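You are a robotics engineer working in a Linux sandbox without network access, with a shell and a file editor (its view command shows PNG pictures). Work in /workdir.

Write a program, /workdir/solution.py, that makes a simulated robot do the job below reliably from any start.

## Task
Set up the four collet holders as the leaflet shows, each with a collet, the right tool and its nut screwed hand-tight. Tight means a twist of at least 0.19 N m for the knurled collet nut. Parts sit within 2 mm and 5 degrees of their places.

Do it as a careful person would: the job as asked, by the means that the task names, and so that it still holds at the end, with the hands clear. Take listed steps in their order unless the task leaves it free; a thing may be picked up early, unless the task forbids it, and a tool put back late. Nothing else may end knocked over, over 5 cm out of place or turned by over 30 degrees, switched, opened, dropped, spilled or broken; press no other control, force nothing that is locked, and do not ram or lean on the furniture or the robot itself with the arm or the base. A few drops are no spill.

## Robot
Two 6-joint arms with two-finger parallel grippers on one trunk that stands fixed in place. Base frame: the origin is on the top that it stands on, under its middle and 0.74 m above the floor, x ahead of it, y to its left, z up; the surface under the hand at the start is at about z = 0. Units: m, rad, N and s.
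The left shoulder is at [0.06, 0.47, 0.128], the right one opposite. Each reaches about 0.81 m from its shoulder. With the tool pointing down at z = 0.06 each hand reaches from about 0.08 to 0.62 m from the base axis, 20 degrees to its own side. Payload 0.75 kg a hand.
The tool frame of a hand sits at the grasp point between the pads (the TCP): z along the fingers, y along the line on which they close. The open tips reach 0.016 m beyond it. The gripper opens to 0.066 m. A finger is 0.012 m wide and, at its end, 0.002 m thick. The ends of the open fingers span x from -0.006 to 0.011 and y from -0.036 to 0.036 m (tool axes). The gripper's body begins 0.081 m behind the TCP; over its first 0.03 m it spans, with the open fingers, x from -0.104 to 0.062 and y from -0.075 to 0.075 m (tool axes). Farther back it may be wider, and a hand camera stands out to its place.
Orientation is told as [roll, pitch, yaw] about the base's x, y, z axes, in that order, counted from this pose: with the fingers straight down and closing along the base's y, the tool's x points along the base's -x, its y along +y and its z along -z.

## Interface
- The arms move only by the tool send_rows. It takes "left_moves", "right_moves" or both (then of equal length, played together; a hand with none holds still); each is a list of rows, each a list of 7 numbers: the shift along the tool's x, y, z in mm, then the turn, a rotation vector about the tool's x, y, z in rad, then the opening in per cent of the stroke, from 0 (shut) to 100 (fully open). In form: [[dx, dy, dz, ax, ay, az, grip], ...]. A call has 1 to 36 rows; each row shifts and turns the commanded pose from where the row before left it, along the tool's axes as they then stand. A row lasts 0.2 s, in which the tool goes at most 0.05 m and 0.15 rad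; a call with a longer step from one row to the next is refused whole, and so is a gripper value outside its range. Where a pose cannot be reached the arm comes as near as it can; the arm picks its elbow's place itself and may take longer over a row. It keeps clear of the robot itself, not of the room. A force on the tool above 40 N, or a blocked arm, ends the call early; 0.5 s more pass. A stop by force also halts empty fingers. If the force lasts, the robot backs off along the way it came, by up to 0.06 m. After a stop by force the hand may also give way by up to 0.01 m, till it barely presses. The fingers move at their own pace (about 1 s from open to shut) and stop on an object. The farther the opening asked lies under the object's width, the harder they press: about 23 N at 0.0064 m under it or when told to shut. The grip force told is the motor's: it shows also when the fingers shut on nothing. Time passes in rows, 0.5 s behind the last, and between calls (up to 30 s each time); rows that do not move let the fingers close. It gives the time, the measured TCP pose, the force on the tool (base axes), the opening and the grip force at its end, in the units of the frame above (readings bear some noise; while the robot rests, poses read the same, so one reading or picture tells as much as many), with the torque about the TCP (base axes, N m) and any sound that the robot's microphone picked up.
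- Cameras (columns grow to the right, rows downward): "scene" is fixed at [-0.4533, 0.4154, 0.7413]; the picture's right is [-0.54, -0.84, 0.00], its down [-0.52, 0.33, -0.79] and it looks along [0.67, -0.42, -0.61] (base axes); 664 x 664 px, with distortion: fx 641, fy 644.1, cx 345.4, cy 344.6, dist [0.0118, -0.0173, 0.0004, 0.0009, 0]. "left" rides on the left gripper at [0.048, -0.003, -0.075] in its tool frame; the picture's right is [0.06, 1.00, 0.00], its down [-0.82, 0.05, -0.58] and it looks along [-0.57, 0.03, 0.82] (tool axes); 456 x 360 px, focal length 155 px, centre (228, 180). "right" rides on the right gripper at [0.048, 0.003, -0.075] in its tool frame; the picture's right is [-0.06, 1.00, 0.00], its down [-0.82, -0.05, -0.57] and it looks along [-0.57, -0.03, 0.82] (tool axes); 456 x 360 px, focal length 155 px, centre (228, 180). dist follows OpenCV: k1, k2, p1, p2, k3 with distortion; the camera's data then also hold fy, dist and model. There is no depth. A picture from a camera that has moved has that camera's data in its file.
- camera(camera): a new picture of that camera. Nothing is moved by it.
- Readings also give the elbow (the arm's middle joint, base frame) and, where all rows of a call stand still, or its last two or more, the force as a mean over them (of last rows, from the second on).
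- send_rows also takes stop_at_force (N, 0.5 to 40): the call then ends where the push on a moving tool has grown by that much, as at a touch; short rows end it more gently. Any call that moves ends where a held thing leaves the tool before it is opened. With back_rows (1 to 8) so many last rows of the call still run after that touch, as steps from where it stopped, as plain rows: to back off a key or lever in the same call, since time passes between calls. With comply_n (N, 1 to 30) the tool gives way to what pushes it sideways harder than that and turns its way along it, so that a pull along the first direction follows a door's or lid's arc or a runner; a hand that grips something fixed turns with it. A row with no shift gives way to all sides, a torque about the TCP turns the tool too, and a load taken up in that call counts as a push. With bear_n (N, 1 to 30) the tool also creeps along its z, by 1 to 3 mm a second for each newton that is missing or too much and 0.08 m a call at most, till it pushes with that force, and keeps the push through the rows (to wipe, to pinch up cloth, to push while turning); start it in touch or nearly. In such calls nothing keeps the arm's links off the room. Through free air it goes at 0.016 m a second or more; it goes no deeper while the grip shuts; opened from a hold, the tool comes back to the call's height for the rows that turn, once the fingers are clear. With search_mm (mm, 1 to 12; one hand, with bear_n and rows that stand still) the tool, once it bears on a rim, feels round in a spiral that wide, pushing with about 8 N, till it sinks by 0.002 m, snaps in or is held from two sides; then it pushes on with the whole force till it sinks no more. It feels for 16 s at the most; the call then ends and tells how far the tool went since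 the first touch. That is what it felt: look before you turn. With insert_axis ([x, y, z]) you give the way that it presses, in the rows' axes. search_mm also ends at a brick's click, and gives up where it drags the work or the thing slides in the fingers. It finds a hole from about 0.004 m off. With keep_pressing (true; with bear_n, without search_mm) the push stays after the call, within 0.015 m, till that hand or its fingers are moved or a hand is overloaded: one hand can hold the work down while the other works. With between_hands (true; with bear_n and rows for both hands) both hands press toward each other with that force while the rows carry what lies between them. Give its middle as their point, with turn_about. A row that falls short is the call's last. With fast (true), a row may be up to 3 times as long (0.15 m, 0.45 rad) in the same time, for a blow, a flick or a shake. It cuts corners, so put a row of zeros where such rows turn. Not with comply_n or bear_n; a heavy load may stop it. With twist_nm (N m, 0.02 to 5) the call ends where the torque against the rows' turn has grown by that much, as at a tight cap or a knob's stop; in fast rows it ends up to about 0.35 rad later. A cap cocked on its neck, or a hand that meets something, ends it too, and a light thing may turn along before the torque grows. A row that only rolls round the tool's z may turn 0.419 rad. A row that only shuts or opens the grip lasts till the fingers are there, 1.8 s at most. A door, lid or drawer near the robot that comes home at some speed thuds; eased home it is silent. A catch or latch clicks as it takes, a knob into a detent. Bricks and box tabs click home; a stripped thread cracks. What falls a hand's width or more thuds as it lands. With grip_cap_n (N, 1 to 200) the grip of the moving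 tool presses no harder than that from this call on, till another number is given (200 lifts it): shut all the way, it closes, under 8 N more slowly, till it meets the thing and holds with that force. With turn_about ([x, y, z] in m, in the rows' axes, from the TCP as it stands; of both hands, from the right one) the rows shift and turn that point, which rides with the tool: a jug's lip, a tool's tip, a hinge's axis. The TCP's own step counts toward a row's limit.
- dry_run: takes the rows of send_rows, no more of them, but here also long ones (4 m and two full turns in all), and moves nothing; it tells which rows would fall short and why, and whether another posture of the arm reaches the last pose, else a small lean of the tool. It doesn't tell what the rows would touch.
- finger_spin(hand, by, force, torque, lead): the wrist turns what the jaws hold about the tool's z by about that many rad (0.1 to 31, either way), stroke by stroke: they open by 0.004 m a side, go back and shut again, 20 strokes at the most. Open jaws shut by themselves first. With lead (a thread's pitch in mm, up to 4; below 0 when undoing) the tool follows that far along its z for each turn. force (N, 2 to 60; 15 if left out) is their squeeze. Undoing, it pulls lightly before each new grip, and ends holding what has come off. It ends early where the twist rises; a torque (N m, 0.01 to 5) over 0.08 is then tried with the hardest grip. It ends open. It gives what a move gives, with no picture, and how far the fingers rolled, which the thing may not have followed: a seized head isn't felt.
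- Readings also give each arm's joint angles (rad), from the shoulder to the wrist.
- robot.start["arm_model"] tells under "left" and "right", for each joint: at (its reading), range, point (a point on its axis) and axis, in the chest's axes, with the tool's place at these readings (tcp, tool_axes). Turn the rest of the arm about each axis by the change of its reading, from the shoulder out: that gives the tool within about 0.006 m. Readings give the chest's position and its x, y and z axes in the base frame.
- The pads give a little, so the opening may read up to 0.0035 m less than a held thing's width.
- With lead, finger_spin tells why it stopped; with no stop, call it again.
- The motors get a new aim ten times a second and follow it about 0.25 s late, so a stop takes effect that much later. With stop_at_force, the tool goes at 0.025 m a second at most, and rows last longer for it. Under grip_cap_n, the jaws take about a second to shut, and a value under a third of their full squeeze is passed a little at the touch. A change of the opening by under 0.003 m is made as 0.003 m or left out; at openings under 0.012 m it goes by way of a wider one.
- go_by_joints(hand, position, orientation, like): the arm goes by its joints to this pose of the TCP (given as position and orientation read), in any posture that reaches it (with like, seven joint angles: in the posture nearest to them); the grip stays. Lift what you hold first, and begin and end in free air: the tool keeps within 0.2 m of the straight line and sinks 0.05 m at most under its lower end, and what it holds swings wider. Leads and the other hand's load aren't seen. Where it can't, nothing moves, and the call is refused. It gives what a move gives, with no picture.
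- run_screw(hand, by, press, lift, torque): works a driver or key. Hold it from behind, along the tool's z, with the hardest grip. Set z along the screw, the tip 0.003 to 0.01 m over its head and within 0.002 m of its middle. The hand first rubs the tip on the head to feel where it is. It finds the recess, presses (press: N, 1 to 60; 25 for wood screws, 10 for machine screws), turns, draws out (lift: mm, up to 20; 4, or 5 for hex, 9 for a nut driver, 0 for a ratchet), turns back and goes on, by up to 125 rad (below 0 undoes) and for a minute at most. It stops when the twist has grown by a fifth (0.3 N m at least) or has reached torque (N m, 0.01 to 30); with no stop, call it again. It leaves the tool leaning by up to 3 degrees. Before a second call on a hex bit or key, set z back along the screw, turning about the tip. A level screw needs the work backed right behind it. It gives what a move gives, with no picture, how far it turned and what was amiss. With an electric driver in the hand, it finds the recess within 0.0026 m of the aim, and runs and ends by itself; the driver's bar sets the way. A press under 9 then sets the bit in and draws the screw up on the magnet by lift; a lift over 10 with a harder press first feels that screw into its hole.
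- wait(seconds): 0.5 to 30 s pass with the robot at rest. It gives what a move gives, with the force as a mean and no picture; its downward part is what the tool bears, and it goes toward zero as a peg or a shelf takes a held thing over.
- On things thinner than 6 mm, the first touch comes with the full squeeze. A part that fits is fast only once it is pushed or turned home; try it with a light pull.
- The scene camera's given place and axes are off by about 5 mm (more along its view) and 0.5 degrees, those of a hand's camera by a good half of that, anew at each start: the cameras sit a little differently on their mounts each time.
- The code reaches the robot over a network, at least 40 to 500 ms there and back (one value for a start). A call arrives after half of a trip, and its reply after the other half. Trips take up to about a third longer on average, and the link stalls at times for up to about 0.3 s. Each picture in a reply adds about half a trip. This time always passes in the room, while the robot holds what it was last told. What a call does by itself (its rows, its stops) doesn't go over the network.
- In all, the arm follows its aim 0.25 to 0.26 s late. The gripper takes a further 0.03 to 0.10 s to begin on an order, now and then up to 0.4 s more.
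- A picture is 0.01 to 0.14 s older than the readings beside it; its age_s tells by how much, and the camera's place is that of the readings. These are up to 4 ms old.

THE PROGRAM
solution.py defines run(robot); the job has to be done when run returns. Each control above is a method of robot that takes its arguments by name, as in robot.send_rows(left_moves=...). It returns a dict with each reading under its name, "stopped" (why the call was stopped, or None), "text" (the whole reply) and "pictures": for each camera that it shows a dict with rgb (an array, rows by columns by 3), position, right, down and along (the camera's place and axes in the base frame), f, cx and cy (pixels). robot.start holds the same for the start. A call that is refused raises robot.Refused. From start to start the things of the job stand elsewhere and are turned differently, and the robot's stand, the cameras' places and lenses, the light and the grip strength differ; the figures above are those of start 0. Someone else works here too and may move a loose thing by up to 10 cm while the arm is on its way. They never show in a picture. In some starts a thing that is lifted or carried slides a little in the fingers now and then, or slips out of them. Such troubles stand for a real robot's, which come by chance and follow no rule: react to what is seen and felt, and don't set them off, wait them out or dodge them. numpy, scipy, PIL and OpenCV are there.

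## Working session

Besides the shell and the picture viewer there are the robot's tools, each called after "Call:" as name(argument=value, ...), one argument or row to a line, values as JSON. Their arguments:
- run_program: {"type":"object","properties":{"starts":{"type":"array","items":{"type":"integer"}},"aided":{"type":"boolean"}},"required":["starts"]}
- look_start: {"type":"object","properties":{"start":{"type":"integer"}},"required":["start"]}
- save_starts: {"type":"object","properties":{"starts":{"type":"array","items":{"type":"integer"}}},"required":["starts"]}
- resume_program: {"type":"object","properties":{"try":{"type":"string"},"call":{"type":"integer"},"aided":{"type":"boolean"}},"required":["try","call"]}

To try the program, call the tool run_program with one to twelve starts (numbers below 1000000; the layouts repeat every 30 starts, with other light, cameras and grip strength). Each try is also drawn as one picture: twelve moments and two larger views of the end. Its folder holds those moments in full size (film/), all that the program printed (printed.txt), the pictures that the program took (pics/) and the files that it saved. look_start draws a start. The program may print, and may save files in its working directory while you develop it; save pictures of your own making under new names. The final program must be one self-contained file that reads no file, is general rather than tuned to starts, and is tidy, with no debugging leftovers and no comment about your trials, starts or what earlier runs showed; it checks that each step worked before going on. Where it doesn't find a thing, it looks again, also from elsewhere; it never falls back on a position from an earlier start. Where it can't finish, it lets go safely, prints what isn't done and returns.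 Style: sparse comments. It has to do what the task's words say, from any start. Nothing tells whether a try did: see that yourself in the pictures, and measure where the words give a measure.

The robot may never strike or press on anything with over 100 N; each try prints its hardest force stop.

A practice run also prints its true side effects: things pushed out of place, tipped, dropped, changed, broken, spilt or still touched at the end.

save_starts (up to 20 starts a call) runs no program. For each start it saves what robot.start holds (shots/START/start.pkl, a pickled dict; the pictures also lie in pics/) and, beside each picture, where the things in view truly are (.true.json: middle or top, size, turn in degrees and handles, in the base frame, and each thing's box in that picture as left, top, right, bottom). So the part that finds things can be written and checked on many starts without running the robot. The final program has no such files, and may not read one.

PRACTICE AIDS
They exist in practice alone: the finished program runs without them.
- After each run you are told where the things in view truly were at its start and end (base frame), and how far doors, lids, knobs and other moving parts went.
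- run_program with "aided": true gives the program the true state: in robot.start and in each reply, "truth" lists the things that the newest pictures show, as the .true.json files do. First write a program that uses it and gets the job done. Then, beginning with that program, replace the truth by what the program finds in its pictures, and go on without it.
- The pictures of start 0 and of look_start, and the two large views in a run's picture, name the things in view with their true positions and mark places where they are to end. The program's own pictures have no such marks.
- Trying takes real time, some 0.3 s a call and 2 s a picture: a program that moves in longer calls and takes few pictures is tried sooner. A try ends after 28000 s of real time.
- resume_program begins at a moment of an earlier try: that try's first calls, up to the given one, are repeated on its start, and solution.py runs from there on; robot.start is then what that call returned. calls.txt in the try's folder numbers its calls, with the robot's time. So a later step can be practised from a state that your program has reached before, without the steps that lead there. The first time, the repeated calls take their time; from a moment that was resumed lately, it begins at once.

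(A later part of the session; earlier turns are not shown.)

Call:
run_program(
  starts=[649,681,712,745,777,808,903,939,974,1010,1044,1056],
)

```text
start 649: the program ran to its end; ended at 1123 s after 991 calls; force stops 0; side effects: none; picture: runs/030_start649/film.png
truly, at the start (base frame, m): collet middle [0.236, 0.311, 0.027], turned -94.0 degrees; spot drill middle [0.288, -0.25, 0.043], turned -103.0 degrees; collet middle [0.05, 0.152, 0.017], turned -77.0 degrees; twist drill middle [0.223, -0.29, 0.05], turned -63.0 degrees; collet middle [0.457, 0.236, 0.017], turned -8.0 degrees; countersink middle [0.276, -0.303, 0.044], turned -23.0 degrees; collet middle [0.287, 0.254, 0.027], turned -43.0 degrees; reamer middle [0.235, -0.238, 0.048], turned 17.0 degrees; knurled collet nut middle [0.11, 0.05, 0.012], turned -65.0 degrees; knurled collet nut middle [0.197, 0.117, 0.012], turned -168.0 degrees; knurled collet nut middle [0.136, -0.036, 0.012], turned 60.0 degrees; knurled collet nut middle [0.014, -0.095, 0.012], turned 160.0 degrees; collet block middle [0.261, 0.282, 0.01], turned -94.0 degrees; tool block middle [0.255, -0.27, 0.016], turned -103.0 degrees; leaflet middle [0.467, -0.032, 0.133], turned -101.0 degrees
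truly, at the end (base frame, m): collet middle [0.285, 0.039, 0.072], turned -60.0 degrees; spot drill middle [0.285, 0.12, 0.083], turned 178.0 degrees; twist drill middle [0.285, 0.04, 0.09], turned -91.0 degrees; collet middle [0.285, -0.041, 0.072], turned 30.0 degrees; countersink middle [0.285, -0.04, 0.084], turned -40.0 degrees; collet middle [0.285, 0.12, 0.072], turned -180.0 degrees; reamer middle [0.285, -0.12, 0.088], turned -13.0 degrees; knurled collet nut middle [0.285, 0.04, 0.08], turned 4.0 degrees; knurled collet nut middle [0.285, 0.12, 0.08], turned -26.0 degrees; knurled collet nut middle [0.285, -0.04, 0.08], turned 24.0 degrees; knurled collet nut middle [0.285, -0.12, 0.08], turned 110.0 degrees; collet block middle [0.261, 0.283, 0.01], turned -94.0 degrees; tool block middle [0.255, -0.27, 0.016], turned -103.0 degrees
T2: stopped in row 6 (left hand): the held thing left the tool; the commanded pose is now the measured one
All four holders are set up.

start 681: the program ran to its end; ended at 930 s after 705 calls; force stops 0; side effects: none; picture: runs/030_start681/film.png
truly, at the start (base frame, m): collet middle [0.182, 0.104, 0.017], turned 80.0 degrees; spot drill middle [0.246, -0.311, 0.043], turned -82.0 degrees; collet middle [0.232, 0.118, 0.017], turned -139.0 degrees; twist drill middle [0.2, -0.371, 0.05], turned -42.0 degrees; collet middle [0.443, 0.121, 0.017], turned -2.0 degrees; countersink middle [0.253, -0.364, 0.044], turned -2.0 degrees; collet middle [0.352, 0.113, 0.027], turned -27.0 degrees; reamer middle [0.193, -0.318, 0.048], turned 38.0 degrees; knurled collet nut middle [0.216, 0.024, 0.012], turned -170.0 degrees; knurled collet nut middle [0.211, -0.046, 0.012], turned -177.0 degrees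; knurled collet nut middle [0.188, -0.12, 0.012], turned -21.0 degrees; knurled collet nut middle [0.242, -0.237, 0.012], turned -47.0 degrees; collet block middle [0.319, 0.134, 0.01], turned -78.0 degrees; tool block middle [0.223, -0.341, 0.016], turned -82.0 degrees; leaflet middle [0.602, -0.227, 0.133], turned -96.0 degrees
truly, at the end (base frame, m): collet middle [0.335, -0.221, 0.072], turned 24.0 degrees; spot drill middle [0.335, 0.02, 0.083], turned -112.0 degrees; collet middle [0.335, 0.02, 0.072], turned -90.0 degrees; twist drill middle [0.335, -0.06, 0.09], turned -58.0 degrees; collet middle [0.335, -0.06, 0.072], turned 30.0 degrees; countersink middle [0.335, -0.141, 0.084], turned -18.0 degrees; collet middle [0.335, -0.14, 0.072], turned -39.0 degrees; reamer middle [0.335, -0.221, 0.088], turned 8.0 degrees; knurled collet nut middle [0.335, 0.02, 0.08], turned -103.0 degrees; knurled collet nut middle [0.335, -0.06, 0.08], turned 115.0 degrees; knurled collet nut middle [0.335, -0.14, 0.08], turned -77.0 degrees; knurled collet nut middle [0.335, -0.22, 0.08], turned -126.0 degrees; tool block middle [0.222, -0.341, 0.016], turned -82.0 degrees; collet block middle [0.319, 0.134, 0.01], turned -77.0 degrees; leaflet middle [0.602, -0.227, 0.133], turned -96.0 degrees
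All four holders are set up.

start 712: the program ran to its end; ended at 986 s after 773 calls; force stops 0; side effects: none; picture: runs/030_start712/film.png
truly, at the start (base frame, m): collet middle [0.248, 0.222, 0.027], turned -99.0 degrees; spot drill middle [0.327, -0.353, 0.043], turned -77.0 degrees; collet middle [0.082, 0.142, 0.017], turned 128.0 degrees; twist drill middle [0.287, -0.418, 0.05], turned -37.0 degrees; collet middle [0.302, 0.214, 0.027], turned -65.0 degrees; countersink middle [0.34, -0.405, 0.044], turned 3.0 degrees; collet middle [0.294, 0.16, 0.027], turned -48.0 degrees; reamer middle [0.275, -0.365, 0.048], turned 43.0 degrees; knurled collet nut middle [0.144, 0.068, 0.012], turned 164.0 degrees; knurled collet nut middle [0.142, -0.063, 0.012], turned 129.0 degrees; knurled collet nut middle [0.144, -0.143, 0.012], turned 41.0 degrees; knurled collet nut middle [0.088, -0.278, 0.012], turned 129.0 degrees; collet block middle [0.271, 0.191, 0.01], turned -99.0 degrees; tool block middle [0.307, -0.385, 0.016], turned -77.0 degrees; leaflet middle [0.522, -0.035, 0.133], turned -91.0 degrees
truly, at the end (base frame, m): collet middle [0.235, 0.019, 0.072], turned -59.0 degrees; spot drill middle [0.235, 0.019, 0.083], turned -89.0 degrees; collet middle [0.235, -0.14, 0.072], turned 60.0 degrees; twist drill middle [0.235, -0.06, 0.09], turned -38.0 degrees; collet middle [0.235, -0.06, 0.072], turned 160.0 degrees; countersink middle [0.235, -0.14, 0.084], turned 4.0 degrees; collet middle [0.235, -0.22, 0.072], turned -108.0 degrees; reamer middle [0.235, -0.22, 0.088], turned 1.0 degrees; knurled collet nut middle [0.235, 0.02, 0.08], turned -33.0 degrees; knurled collet nut middle [0.235, -0.06, 0.08], turned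 -46.0 degrees; knurled collet nut middle [0.235, -0.14, 0.08], turned -109.0 degrees; knurled collet nut middle [0.235, -0.22, 0.08], turned 54.0 degrees; tool block middle [0.307, -0.385, 0.016], turned -77.0 degrees; collet block middle [0.27, 0.19, 0.01], turned -100.0 degrees
T4: the collet is not where it was
All four holders are set up.

start 745: the program ran to its end; ended at 962 s after 738 calls; force stops 0; side effects: none; picture: runs/030_start745/film.png
truly, at the start (base frame, m): collet middle [0.167, 0.287, 0.017], turned 167.0 degrees; spot drill middle [0.375, -0.349, 0.043], turned -107.0 degrees; collet middle [0.283, 0.174, 0.017], turned 86.0 degrees; twist drill middle [0.307, -0.384, 0.05], turned -67.0 degrees; collet middle [0.293, 0.258, 0.017], turned 20.0 degrees; countersink middle [0.359, -0.4, 0.044], turned -27.0 degrees; collet middle [0.333, 0.154, 0.017], turned -41.0 degrees; reamer middle [0.323, -0.333, 0.048], turned 13.0 degrees; knurled collet nut middle [0.177, 0.054, 0.012], turned 168.0 degrees; knurled collet nut middle [0.194, -0.132, 0.012], turned 61.0 degrees; knurled collet nut middle [0.089, -0.143, 0.012], turned 144.0 degrees; knurled collet nut middle [0.146, -0.236, 0.012], turned -26.0 degrees; leaflet middle [0.492, 0.039, 0.133], turned -83.0 degrees; tool block middle [0.341, -0.366, 0.016], turned -107.0 degrees; collet block middle [0.178, 0.223, 0.01], turned -88.0 degrees
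truly, at the end (base frame, m): collet middle [0.285, 0.069, 0.072], turned -120.0 degrees; spot drill middle [0.285, 0.069, 0.083], turned -78.0 degrees; collet middle [0.285, -0.09, 0.072], turned 116.0 degrees; twist drill middle [0.285, -0.01, 0.09], turned -67.0 degrees; collet middle [0.285, -0.01, 0.072], turned 91.0 degrees; countersink middle [0.285, -0.09, 0.084], turned -27.0 degrees; collet middle [0.285, -0.17, 0.072], turned -72.0 degrees; reamer middle [0.285, -0.17, 0.088], turned 0.0 degrees; knurled collet nut middle [0.285, 0.07, 0.08], turned -122.0 degrees; knurled collet nut middle [0.285, -0.01, 0.08], turned -159.0 degrees; knurled collet nut middle [0.285, -0.09, 0.08], turned 87.0 degrees; knurled collet nut middle [0.285, -0.17, 0.08], turned -42.0 degrees; tool block middle [0.341, -0.366, 0.016], turned -107.0 degrees; collet block middle [0.178, 0.223, 0.01], turned -88.0 degrees
All four holders are set up.

start 777: the program ran to its end; ended at 873 s after 745 calls; force stops 0; side effects: none; picture: runs/030_start777/film.png
truly, at the start (base frame, m): collet middle [0.174, 0.31, 0.027], turned -74.0 degrees; spot drill middle [0.251, -0.28, 0.043], turned -94.0 degrees; collet middle [0.378, 0.208, 0.017], turned 1.0 degrees; twist drill middle [0.194, -0.33, 0.05], turned -54.0 degrees; collet middle [0.444, 0.265, 0.017], turned -54.0 degrees; countersink middle [0.248, -0.334, 0.044], turned -14.0 degrees; collet middle [0.241, 0.273, 0.027], turned -23.0 degrees; reamer middle [0.197, -0.276, 0.048], turned 26.0 degrees; knurled collet nut middle [0.123, 0.093, 0.012], turned 160.0 degrees; knurled collet nut middle [0.209, 0.07, 0.012], turned -16.0 degrees; knurled collet nut middle [0.203, -0.031,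 0.012], turned -50.0 degrees; knurled collet nut middle [0.181, -0.165, 0.012], turned -113.0 degrees; leaflet middle [0.575, -0.057, 0.133], turned -90.0 degrees; collet block middle [0.207, 0.292, 0.01], turned -74.0 degrees; tool block middle [0.223, -0.305, 0.016], turned -94.0 degrees
truly, at the end (base frame, m): collet middle [0.335, 0.12, 0.072], turned -30.0 degrees; spot drill middle [0.335, 0.12, 0.083], turned -139.0 degrees; collet middle [0.335, -0.12, 0.072], turned -30.0 degrees; twist drill middle [0.335, 0.039, 0.09], turned -83.0 degrees; collet middle [0.335, -0.04, 0.072], turned -37.0 degrees; countersink middle [0.335, -0.04, 0.084], turned -28.0 degrees; collet middle [0.335, 0.039, 0.072], turned 4.0 degrees; reamer middle [0.335, -0.12, 0.088], turned -19.0 degrees; knurled collet nut middle [0.335, 0.12, 0.08], turned -155.0 degrees; knurled collet nut middle [0.335, 0.04, 0.08], turned 45.0 degrees; knurled collet nut middle [0.335, -0.04, 0.08], turned -102.0 degrees; knurled collet nut middle [0.335, -0.12, 0.08], turned -166.0 degrees; tool block middle [0.222, -0.305, 0.016], turned -94.0 degrees; collet block middle [0.207, 0.292, 0.01], turned -74.0 degrees
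All four holders are set up.

start 808: the program ran to its end; ended at 923 s after 755 calls; force stops 0; side effects: none; picture: runs/030_start808/film.png
truly, at the start (base frame, m): collet middle [0.278, 0.342, 0.027], turned -129.0 degrees; spot drill middle [0.445, -0.288, 0.043], turned -95.0 degrees; collet middle [0.299, 0.178, 0.017], turned -117.0 degrees; twist drill middle [0.386, -0.338, 0.05], turned -55.0 degrees; collet middle [0.451, 0.298, 0.017], turned 102.0 degrees; countersink middle [0.44, -0.342, 0.044], turned -15.0 degrees; collet middle [0.286, 0.266, 0.027], turned -78.0 degrees; reamer middle [0.391, -0.284, 0.048], turned 25.0 degrees; knurled collet nut middle [0.223, 0.155, 0.012], turned 8.0 degrees; knurled collet nut middle [0.236, 0.088, 0.012], turned -100.0 degrees; knurled collet nut middle [0.244, -0.099, 0.012], turned 161.0 degrees; knurled collet nut middle [0.112, -0.086, 0.012], turned 3.0 degrees; leaflet middle [0.529, -0.021, 0.133], turned -99.0 degrees; collet block middle [0.282, 0.304, 0.01], turned -129.0 degrees; tool block middle [0.416, -0.313, 0.016], turned -95.0 degrees
truly, at the end (base frame, m): collet middle [0.335, 0.12, 0.072], turned -120.0 degrees; spot drill middle [0.335, 0.12, 0.083], turned -109.0 degrees; twist drill middle [0.335, 0.04, 0.09], turned -67.0 degrees; collet middle [0.335, 0.04, 0.072], turned 89.0 degrees; countersink middle [0.335, -0.04, 0.084], turned 1.0 degrees; reamer middle [0.334, -0.12, 0.088], turned 161.0 degrees; knurled collet nut middle [0.335, 0.12, 0.08], turned 68.0 degrees; knurled collet nut middle [0.335, 0.04, 0.08], turned 61.0 degrees; knurled collet nut middle [0.335, -0.12, 0.08], turned -87.0 degrees; knurled collet nut middle [0.335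, -0.04, 0.08], turned -50.0 degrees; collet block middle [0.282, 0.304, 0.01], turned -129.0 degrees; tool block middle [0.415, -0.313, 0.016], turned -94.0 degrees
All four holders are set up.

start 903: the program ran to its end; ended at 934 s after 749 calls; force stops 0; side effects: none; picture: runs/030_start903/film.png
truly, at the start (base frame, m): collet middle [0.264, 0.244, 0.027], turned -84.0 degrees; spot drill middle [0.348, -0.33, 0.043], turned -85.0 degrees; collet middle [0.235, 0.189, 0.017], turned 138.0 degrees; twist drill middle [0.298, -0.388, 0.05], turned -45.0 degrees; collet middle [0.165, 0.267, 0.017], turned -71.0 degrees; countersink middle [0.352, -0.384, 0.044], turned -5.0 degrees; collet middle [0.324, 0.196, 0.027], turned -33.0 degrees; reamer middle [0.294, -0.334, 0.048], turned 35.0 degrees; knurled collet nut middle [0.143, 0.097, 0.012], turned -119.0 degrees; knurled collet nut middle [0.178, -0.037, 0.012], turned -121.0 degrees; knurled collet nut middle [0.138, -0.11, 0.012], turned -174.0 degrees; knurled collet nut middle [0.171, -0.212, 0.012], turned -99.0 degrees; collet block middle [0.294, 0.22, 0.01], turned -84.0 degrees; leaflet middle [0.554, 0.045, 0.133], turned -101.0 degrees; tool block middle [0.323, -0.359, 0.016], turned -85.0 degrees
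truly, at the end (base frame, m): spot drill middle [0.285, 0.07, 0.083], turned -85.0 degrees; twist drill middle [0.285, -0.01, 0.09], turned -45.0 degrees; collet middle [0.285, 0.07, 0.072], turned -30.0 degrees; collet middle [0.285, -0.17, 0.072], turned -1.0 degrees; reamer middle [0.285, -0.169, 0.088], turned 5.0 degrees; knurled collet nut middle [0.285, 0.07, 0.08], turned -87.0 degrees; knurled collet nut middle [0.285, -0.01, 0.08], turned -60.0 degrees; knurled collet nut middle [0.285, -0.09, 0.08], turned 146.0 degrees; knurled collet nut middle [0.285, -0.17, 0.08], turned 179.0 degrees; tool block middle [0.323, -0.359, 0.016], turned -85.0 degrees; collet block middle [0.294, 0.221, 0.01], turned -84.0 degrees
All four holders are set up.

start 939: the program ran to its end; ended at 863 s after 747 calls; force stops 0; side effects: none; picture: runs/030_start939/film.png
truly, at the start (base frame, m): collet middle [0.148, 0.336, 0.017], turned -48.0 degrees; spot drill middle [0.283, -0.303, 0.043], turned -117.0 degrees; collet middle [0.184, 0.248, 0.017], turned 128.0 degrees; twist drill middle [0.21, -0.326, 0.05], turned -77.0 degrees; collet middle [0.202, 0.426, 0.017], turned -131.0 degrees; countersink middle [0.258, -0.351, 0.044], turned -37.0 degrees; collet middle [0.403, 0.13, 0.017], turned -81.0 degrees; reamer middle [0.235, -0.278, 0.048], turned 3.0 degrees; knurled collet nut middle [0.229, 0.158, 0.012], turned -123.0 degrees; knurled collet nut middle [0.169, 0.069, 0.012], turned 124.0 degrees; knurled collet nut middle [0.19, -0.007, 0.012], turned 158.0 degrees; knurled collet nut middle [0.234, -0.166, 0.012], turned -98.0 degrees; leaflet middle [0.584, -0.011, 0.133], turned -79.0 degrees; collet block middle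 [0.3, 0.28, 0.01], turned -90.0 degrees; tool block middle [0.246, -0.315, 0.016], turned -117.0 degrees
truly, at the end (base frame, m): collet middle [0.335, 0.04, 0.072], turned -2.0 degrees; spot drill middle [0.335, 0.12, 0.083], turned -149.0 degrees; collet middle [0.335, -0.12, 0.072], turned 175.0 degrees; twist drill middle [0.335, 0.04, 0.09], turned -107.0 degrees; collet middle [0.335, 0.12, 0.072], turned -127.0 degrees; countersink middle [0.335, -0.04, 0.084], turned -41.0 degrees; collet middle [0.335, -0.04, 0.072], turned -93.0 degrees; reamer middle [0.335, -0.12, 0.088], turned -26.0 degrees; knurled collet nut middle [0.335, 0.12, 0.08], turned -41.0 degrees; knurled collet nut middle [0.335, 0.04, 0.08], turned -167.0 degrees; knurled collet nut middle [0.335, -0.04, 0.08], turned 61.0 degrees; knurled collet nut middle [0.335, -0.12, 0.08], turned 172.0 degrees; tool block middle [0.246, -0.315, 0.016], turned -117.0 degrees; collet block middle [0.3, 0.28, 0.01], turned -90.0 degrees
All four holders are set up.

start 974: the program ran to its end; ended at 1128 s after 702 calls; force stops 0; side effects: none; picture: runs/030_start974/film.png
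truly, at the start (base frame, m): collet middle [0.376, 0.186, 0.027], turned -119.0 degrees; spot drill middle [0.431, -0.331, 0.043], turned -112.0 degrees; collet middle [0.097, 0.042, 0.017], turned -48.0 degrees; twist drill middle [0.361, -0.362, 0.05], turned -72.0 degrees; collet middle [0.29, 0.16, 0.017], turned 176.0 degrees; countersink middle [0.411, -0.381, 0.044], turned -32.0 degrees; collet middle [0.397, 0.112, 0.027], turned -68.0 degrees; reamer middle [0.381, -0.311, 0.048], turned 8.0 degrees; knurled collet nut middle [0.242, 0.042, 0.012], turned 148.0 degrees; knurled collet nut middle [0.23, -0.037, 0.012], turned -43.0 degrees; knurled collet nut middle [0.122, -0.097, 0.012], turned 174.0 degrees; knurled collet nut middle [0.138, -0.258, 0.012], turned -46.0 degrees; collet block middle [0.386, 0.149, 0.01], turned -119.0 degrees; tool block middle [0.396, -0.346, 0.016], turned -112.0 degrees; leaflet middle [0.576, 0.031, 0.133], turned -87.0 degrees
truly, at the end (base frame, m): collet middle [0.335, 0.02, 0.072], turned -90.0 degrees; spot drill middle [0.335, 0.019, 0.083], turned -110.0 degrees; collet middle [0.335, -0.221, 0.072], turned -119.0 degrees; twist drill middle [0.335, -0.061, 0.09], turned -69.0 degrees; collet middle [0.335, -0.06, 0.072], turned -142.0 degrees; countersink middle [0.335, -0.14, 0.084], turned -32.0 degrees; collet middle [0.335, -0.14, 0.072], turned -83.0 degrees; reamer middle [0.335, -0.221, 0.088], turned -6.0 degrees; knurled collet nut middle [0.335, 0.02, 0.08], turned -129.0 degrees; knurled collet nut middle [0.335, -0.06, 0.08], turned 94.0 degrees; knurled collet nut middle [0.335, -0.14, 0.08], turned 108.0 degrees; knurled collet nut middle [0.335, -0.22, 0.08], turned -162.0 degrees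; tool block middle [0.396, -0.346, 0.016], turned -111.0 degrees; collet block middle [0.386, 0.149, 0.01], turned -119.0 degrees
All four holders are set up.

start 1010: the program ran to its end; ended at 876 s after 760 calls; force stops 0; side effects: none; picture: runs/030_start1010/film.png
truly, at the start (base frame, m): collet middle [0.221, 0.264, 0.017], turned -76.0 degrees; spot drill middle [0.249, -0.271, 0.043], turned -100.0 degrees; collet middle [0.146, 0.051, 0.017], turned 156.0 degrees; twist drill middle [0.186, -0.315, 0.05], turned -60.0 degrees; collet middle [0.377, 0.298, 0.017], turned 38.0 degrees; countersink middle [0.24, -0.324, 0.044], turned -20.0 degrees; collet middle [0.379, 0.121, 0.017], turned 17.0 degrees; reamer middle [0.196, -0.262, 0.048], turned 20.0 degrees; knurled collet nut middle [0.214, 0.015, 0.012], turned -14.0 degrees; knurled collet nut middle [0.181, -0.057, 0.012], turned -158.0 degrees; knurled collet nut middle [0.248, -0.099, 0.012], turned 173.0 degrees; knurled collet nut middle [0.142, -0.146, 0.012], turned 158.0 degrees; collet block middle [0.3, 0.18, 0.01], turned -90.0 degrees; leaflet middle [0.584, 0.03, 0.133], turned -111.0 degrees; tool block middle [0.218, -0.293, 0.016], turned -100.0 degrees
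truly, at the end (base frame, m): collet middle [0.335, -0.061, 0.072], turned -30.0 degrees; spot drill middle [0.335, 0.019, 0.083], turned -130.0 degrees; collet middle [0.335, -0.22, 0.072], turned 93.0 degrees; twist drill middle [0.335, -0.061, 0.09], turned -89.0 degrees; collet middle [0.335, 0.019, 0.072], turned 57.0 degrees; countersink middle [0.335, -0.14, 0.084], turned -36.0 degrees; collet middle [0.335, -0.14, 0.072], turned 16.0 degrees; reamer middle [0.335, -0.22, 0.088], turned -24.0 degrees; knurled collet nut middle [0.335, 0.02, 0.08], turned 54.0 degrees; knurled collet nut middle [0.335, -0.06, 0.08], turned 84.0 degrees; knurled collet nut middle [0.335, -0.14, 0.08], turned -31.0 degrees; knurled collet nut middle [0.335, -0.22, 0.08], turned 100.0 degrees; tool block middle [0.218, -0.293, 0.016], turned -100.0 degrees; collet block middle [0.3, 0.18, 0.01], turned -90.0 degrees
All four holders are set up.

start 1044: the program ran to its end; ended at 1159 s after 936 calls; force stops 0; side effects: none; picture: runs/030_start1044/film.png
truly, at the start (base frame, m): collet middle [0.104, 0.324, 0.017], turned 113.0 degrees; spot drill middle [0.291, -0.285, 0.043], turned -84.0 degrees; collet middle [0.271, 0.182, 0.027], turned -73.0 degrees; twist drill middle [0.244, -0.344, 0.05], turned -44.0 degrees; collet middle [0.431, 0.212, 0.017], turned -154.0 degrees; countersink middle [0.297, -0.339, 0.044], turned -4.0 degrees; collet middle [0.387, 0.184, 0.011], turned 57.0 degrees; reamer middle [0.238, -0.291, 0.048], turned 36.0 degrees; knurled collet nut middle [0.196, 0.075, 0.012], turned -156.0 degrees; knurled collet nut middle [0.121, 0.053, 0.012], turned -55.0 degrees; knurled collet nut middle [0.097, -0.06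, 0.012], turned 121.0 degrees; knurled collet nut middle [0.134, -0.183, 0.012], turned 44.0 degrees; collet block middle [0.298, 0.209, 0.01], turned -90.0 degrees; leaflet middle [0.546, -0.083, 0.133], turned -89.0 degrees; tool block middle [0.268, -0.315, 0.016], turned -84.0 degrees
truly, at the end (base frame, m): collet middle [0.285, -0.011, 0.072], turned 176.0 degrees; spot drill middle [0.285, 0.07, 0.083], turned -83.0 degrees; collet middle [0.285, -0.17, 0.072], turned -41.0 degrees; twist drill middle [0.285, -0.011, 0.09], turned -60.0 degrees; collet middle [0.286, -0.09, 0.072], turned -147.0 degrees; countersink middle [0.285, -0.09, 0.084], turned -19.0 degrees; collet middle [0.285, 0.07, 0.072], turned -152.0 degrees; reamer middle [0.285, -0.17, 0.088], turned 6.0 degrees; knurled collet nut middle [0.285, 0.07, 0.08], turned -79.0 degrees; knurled collet nut middle [0.285, -0.01, 0.08], turned -176.0 degrees; knurled collet nut middle [0.285, -0.09, 0.08], turned 9.0 degrees; knurled collet nut middle [0.285, -0.17, 0.08], turned -49.0 degrees; tool block middle [0.267, -0.315, 0.016], turned -84.0 degrees; collet block middle [0.298, 0.209, 0.01], turned -90.0 degrees
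T1: stopped in row 5 (left hand): the held thing left the tool; the commanded pose is now the measured one
All four holders are set up.

start 1056: the program ran to its end; ended at 847 s after 771 calls; force stops 0; side effects: none; picture: runs/030_start1056/film.png
truly, at the start (base frame, m): collet middle [0.108, 0.279, 0.027], turned -88.0 degrees; spot drill middle [0.251, -0.264, 0.043], turned -100.0 degrees; collet middle [-0.056, 0.165, 0.017], turned 88.0 degrees; twist drill middle [0.188, -0.307, 0.05], turned -60.0 degrees; collet middle [0.337, 0.194, 0.017], turned 72.0 degrees; countersink middle [0.241, -0.317, 0.044], turned -20.0 degrees; collet middle [0.164, 0.227, 0.027], turned -37.0 degrees; reamer middle [0.198, -0.254, 0.048], turned 20.0 degrees; knurled collet nut middle [-0.02, 0.092, 0.012], turned 97.0 degrees; knurled collet nut middle [0.105, 0.027, 0.012], turned -64.0 degrees; knurled collet nut middle [0.02, -0.112, 0.012], turned 117.0 degrees; knurled collet nut middle [0.052, -0.2, 0.012], turned -151.0 degrees; leaflet middle [0.462, -0.1, 0.133], turned -102.0 degrees; tool block middle [0.22, -0.285, 0.016], turned -100.0 degrees; collet block middle [0.136, 0.253, 0.01], turned -88.0 degrees
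truly, at the end (base frame, m): collet middle [0.185, 0.12, 0.072], turned -30.0 degrees; spot drill middle [0.185, 0.12, 0.083], turned -112.0 degrees; collet middle [0.185, -0.12, 0.072], turned 167.0 degrees; twist drill middle [0.185, 0.04, 0.09], turned -90.0 degrees; collet middle [0.185, -0.04, 0.072], turned 102.0 degrees; countersink middle [0.185, -0.04, 0.084], turned -39.0 degrees; collet middle [0.185, 0.04, 0.072], turned 8.0 degrees; reamer middle [0.185, -0.12, 0.088], turned -24.0 degrees; knurled collet nut middle [0.185, 0.12, 0.08], turned 134.0 degrees; knurled collet nut middle [0.185, 0.04, 0.08], turned 62.0 degrees; knurled collet nut middle [0.185, -0.04, 0.08], turned 31.0 degrees; knurled collet nut middle [0.185, -0.12, 0.08], turned 140.0 degrees; tool block middle [0.22, -0.285, 0.016], turned -100.0 degrees; collet block middle [0.136, 0.253, 0.01], turned -88.0 degrees
All four holders are set up.
```

```bash
cd /workdir; cat dev/pv.py; for s in 649 808 903; do ls runs/030_start$s/pics | grep png | tail -9 | tr '\n' ' '; echo; done
```

```text
import sys;sys.path.insert(0,'/workdir/dev')
import cv2,glob,os,numpy as np
from plot import grid
# pv.py run:n,n ... program's own pictures; env B=x0,y0,x1,y1,f,cols
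x0,y0,x1,y1,f,cols=eval(os.environ.get('B','78,0,378,230,1.3,3'));ims=[]
for a in sys.argv[1:]:
    run,ns=a.split(':')
    for n in ns.split(','):
        im=cv2.imread(glob.glob(f'/workdir/runs/{run}/pics/{int(n):03d}_*.png')[0]);im=(255*(im/255)**.75).astype(np.uint8)
        im=cv2.resize(im[y0:y1,x0:x1],None,fx=f,fy=f,interpolation=cv2.INTER_CUBIC).copy();cv2.putText(im,run[9:]+':'+n,(2,14),0,.5,(0,255,0));ims.append(im)
grid(ims,cols,'/workdir/v/a.png')
890_right.png 945_right.png 958_right.png 960_right.png 962_right.png 965_right.png 967_right.png 970_right.png 972_right.png 
722_right.png 724_right.png 726_right.png 734_right.png 736_right.png 741_right.png 743_right.png 764_right.png 810_right.png 
721_right.png 729_right.png 731_right.png 733_right.png 735_right.png 737_right.png 740_right.png 742_right.png 804_right.png 
```

```bash
cd /workdir && B=78,0,378,230,1.15,3 python3 dev/pv.py 030_start649:958,967,972 030_start808:722,736,810 030_start903:721,731,804 && ls runs/030_start903/pics | grep png | tail -30 | tr '\n' ' '
```

```text
481_left.png 483_left.png 485_left.png 488_left.png 490_left.png 544_left.png 554_right.png 557_right.png 559_right.png 565_right.png 567_right.png 570_right.png 572_right.png 641_right.png 648_right.png 650_right.png 653_right.png 659_right.png 662_right.png 665_right.png 667_right.png 721_right.png 729_right.png 731_right.png 733_right.png 735_right.png 737_right.png 740_right.png 742_right.png 804_right.png 
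```

View /workdir/v/a.png

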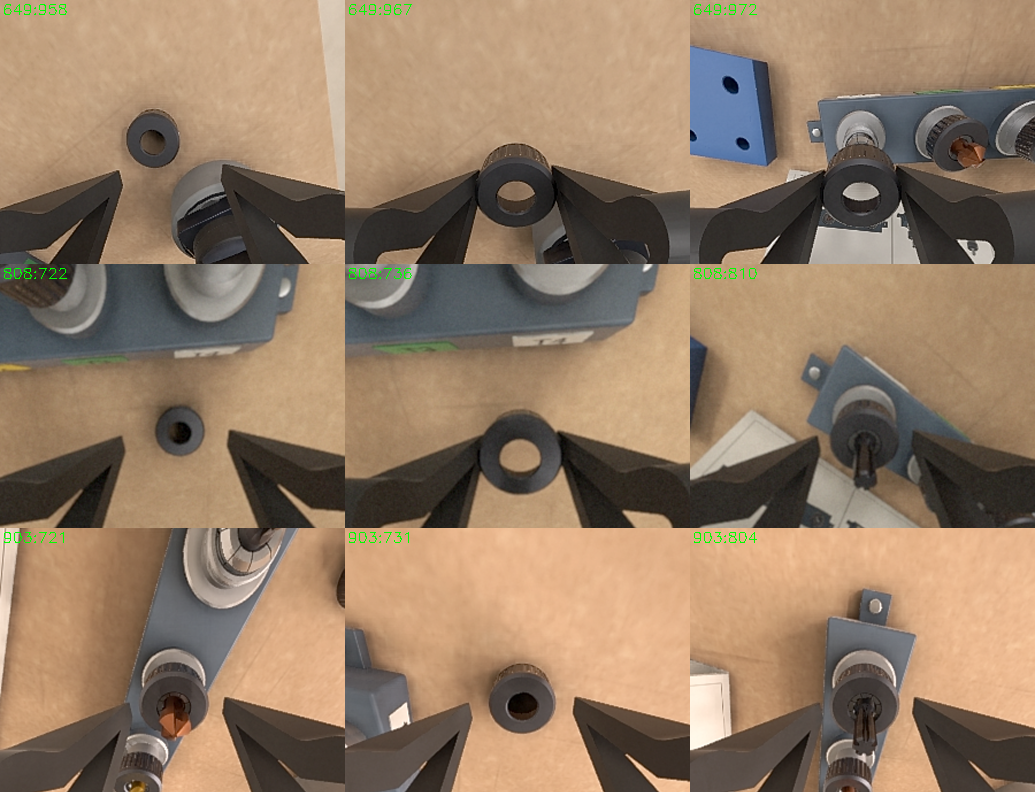

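```bash
cd /workdir && ls runs/030_start808/pics | grep png | tail -22 | head -14 | tr '\n' ' '; B=78,0,378,230,1.15,3 python3 dev/pv.py 030_start808:$(ls runs/030_start808/pics | grep png | tail -11 | head -1 | cut -d_ -f1),741 030_start903:570
```

```text
548_left.png 550_left.png 554_left.png 556_left.png 625_left.png 635_right.png 637_right.png 639_right.png 645_right.png 647_right.png 650_right.png 652_right.png 713_right.png 722_right.png 
```

View /workdir/v/a.png

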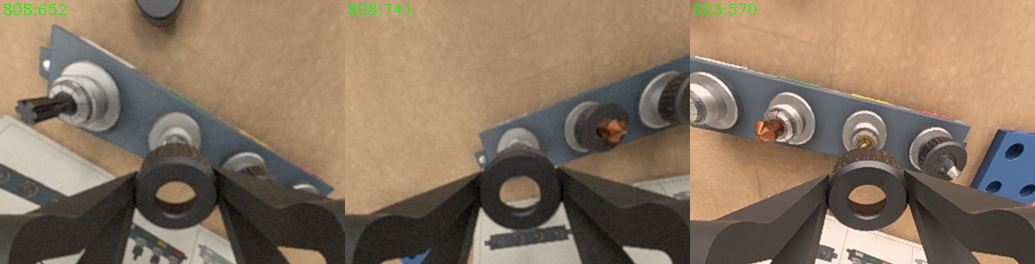

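```bash
cd /workdir; B=78,0,378,230,1.15,3 python3 dev/pv.py 030_start808:554,556,650
```

```text
(no output)
```

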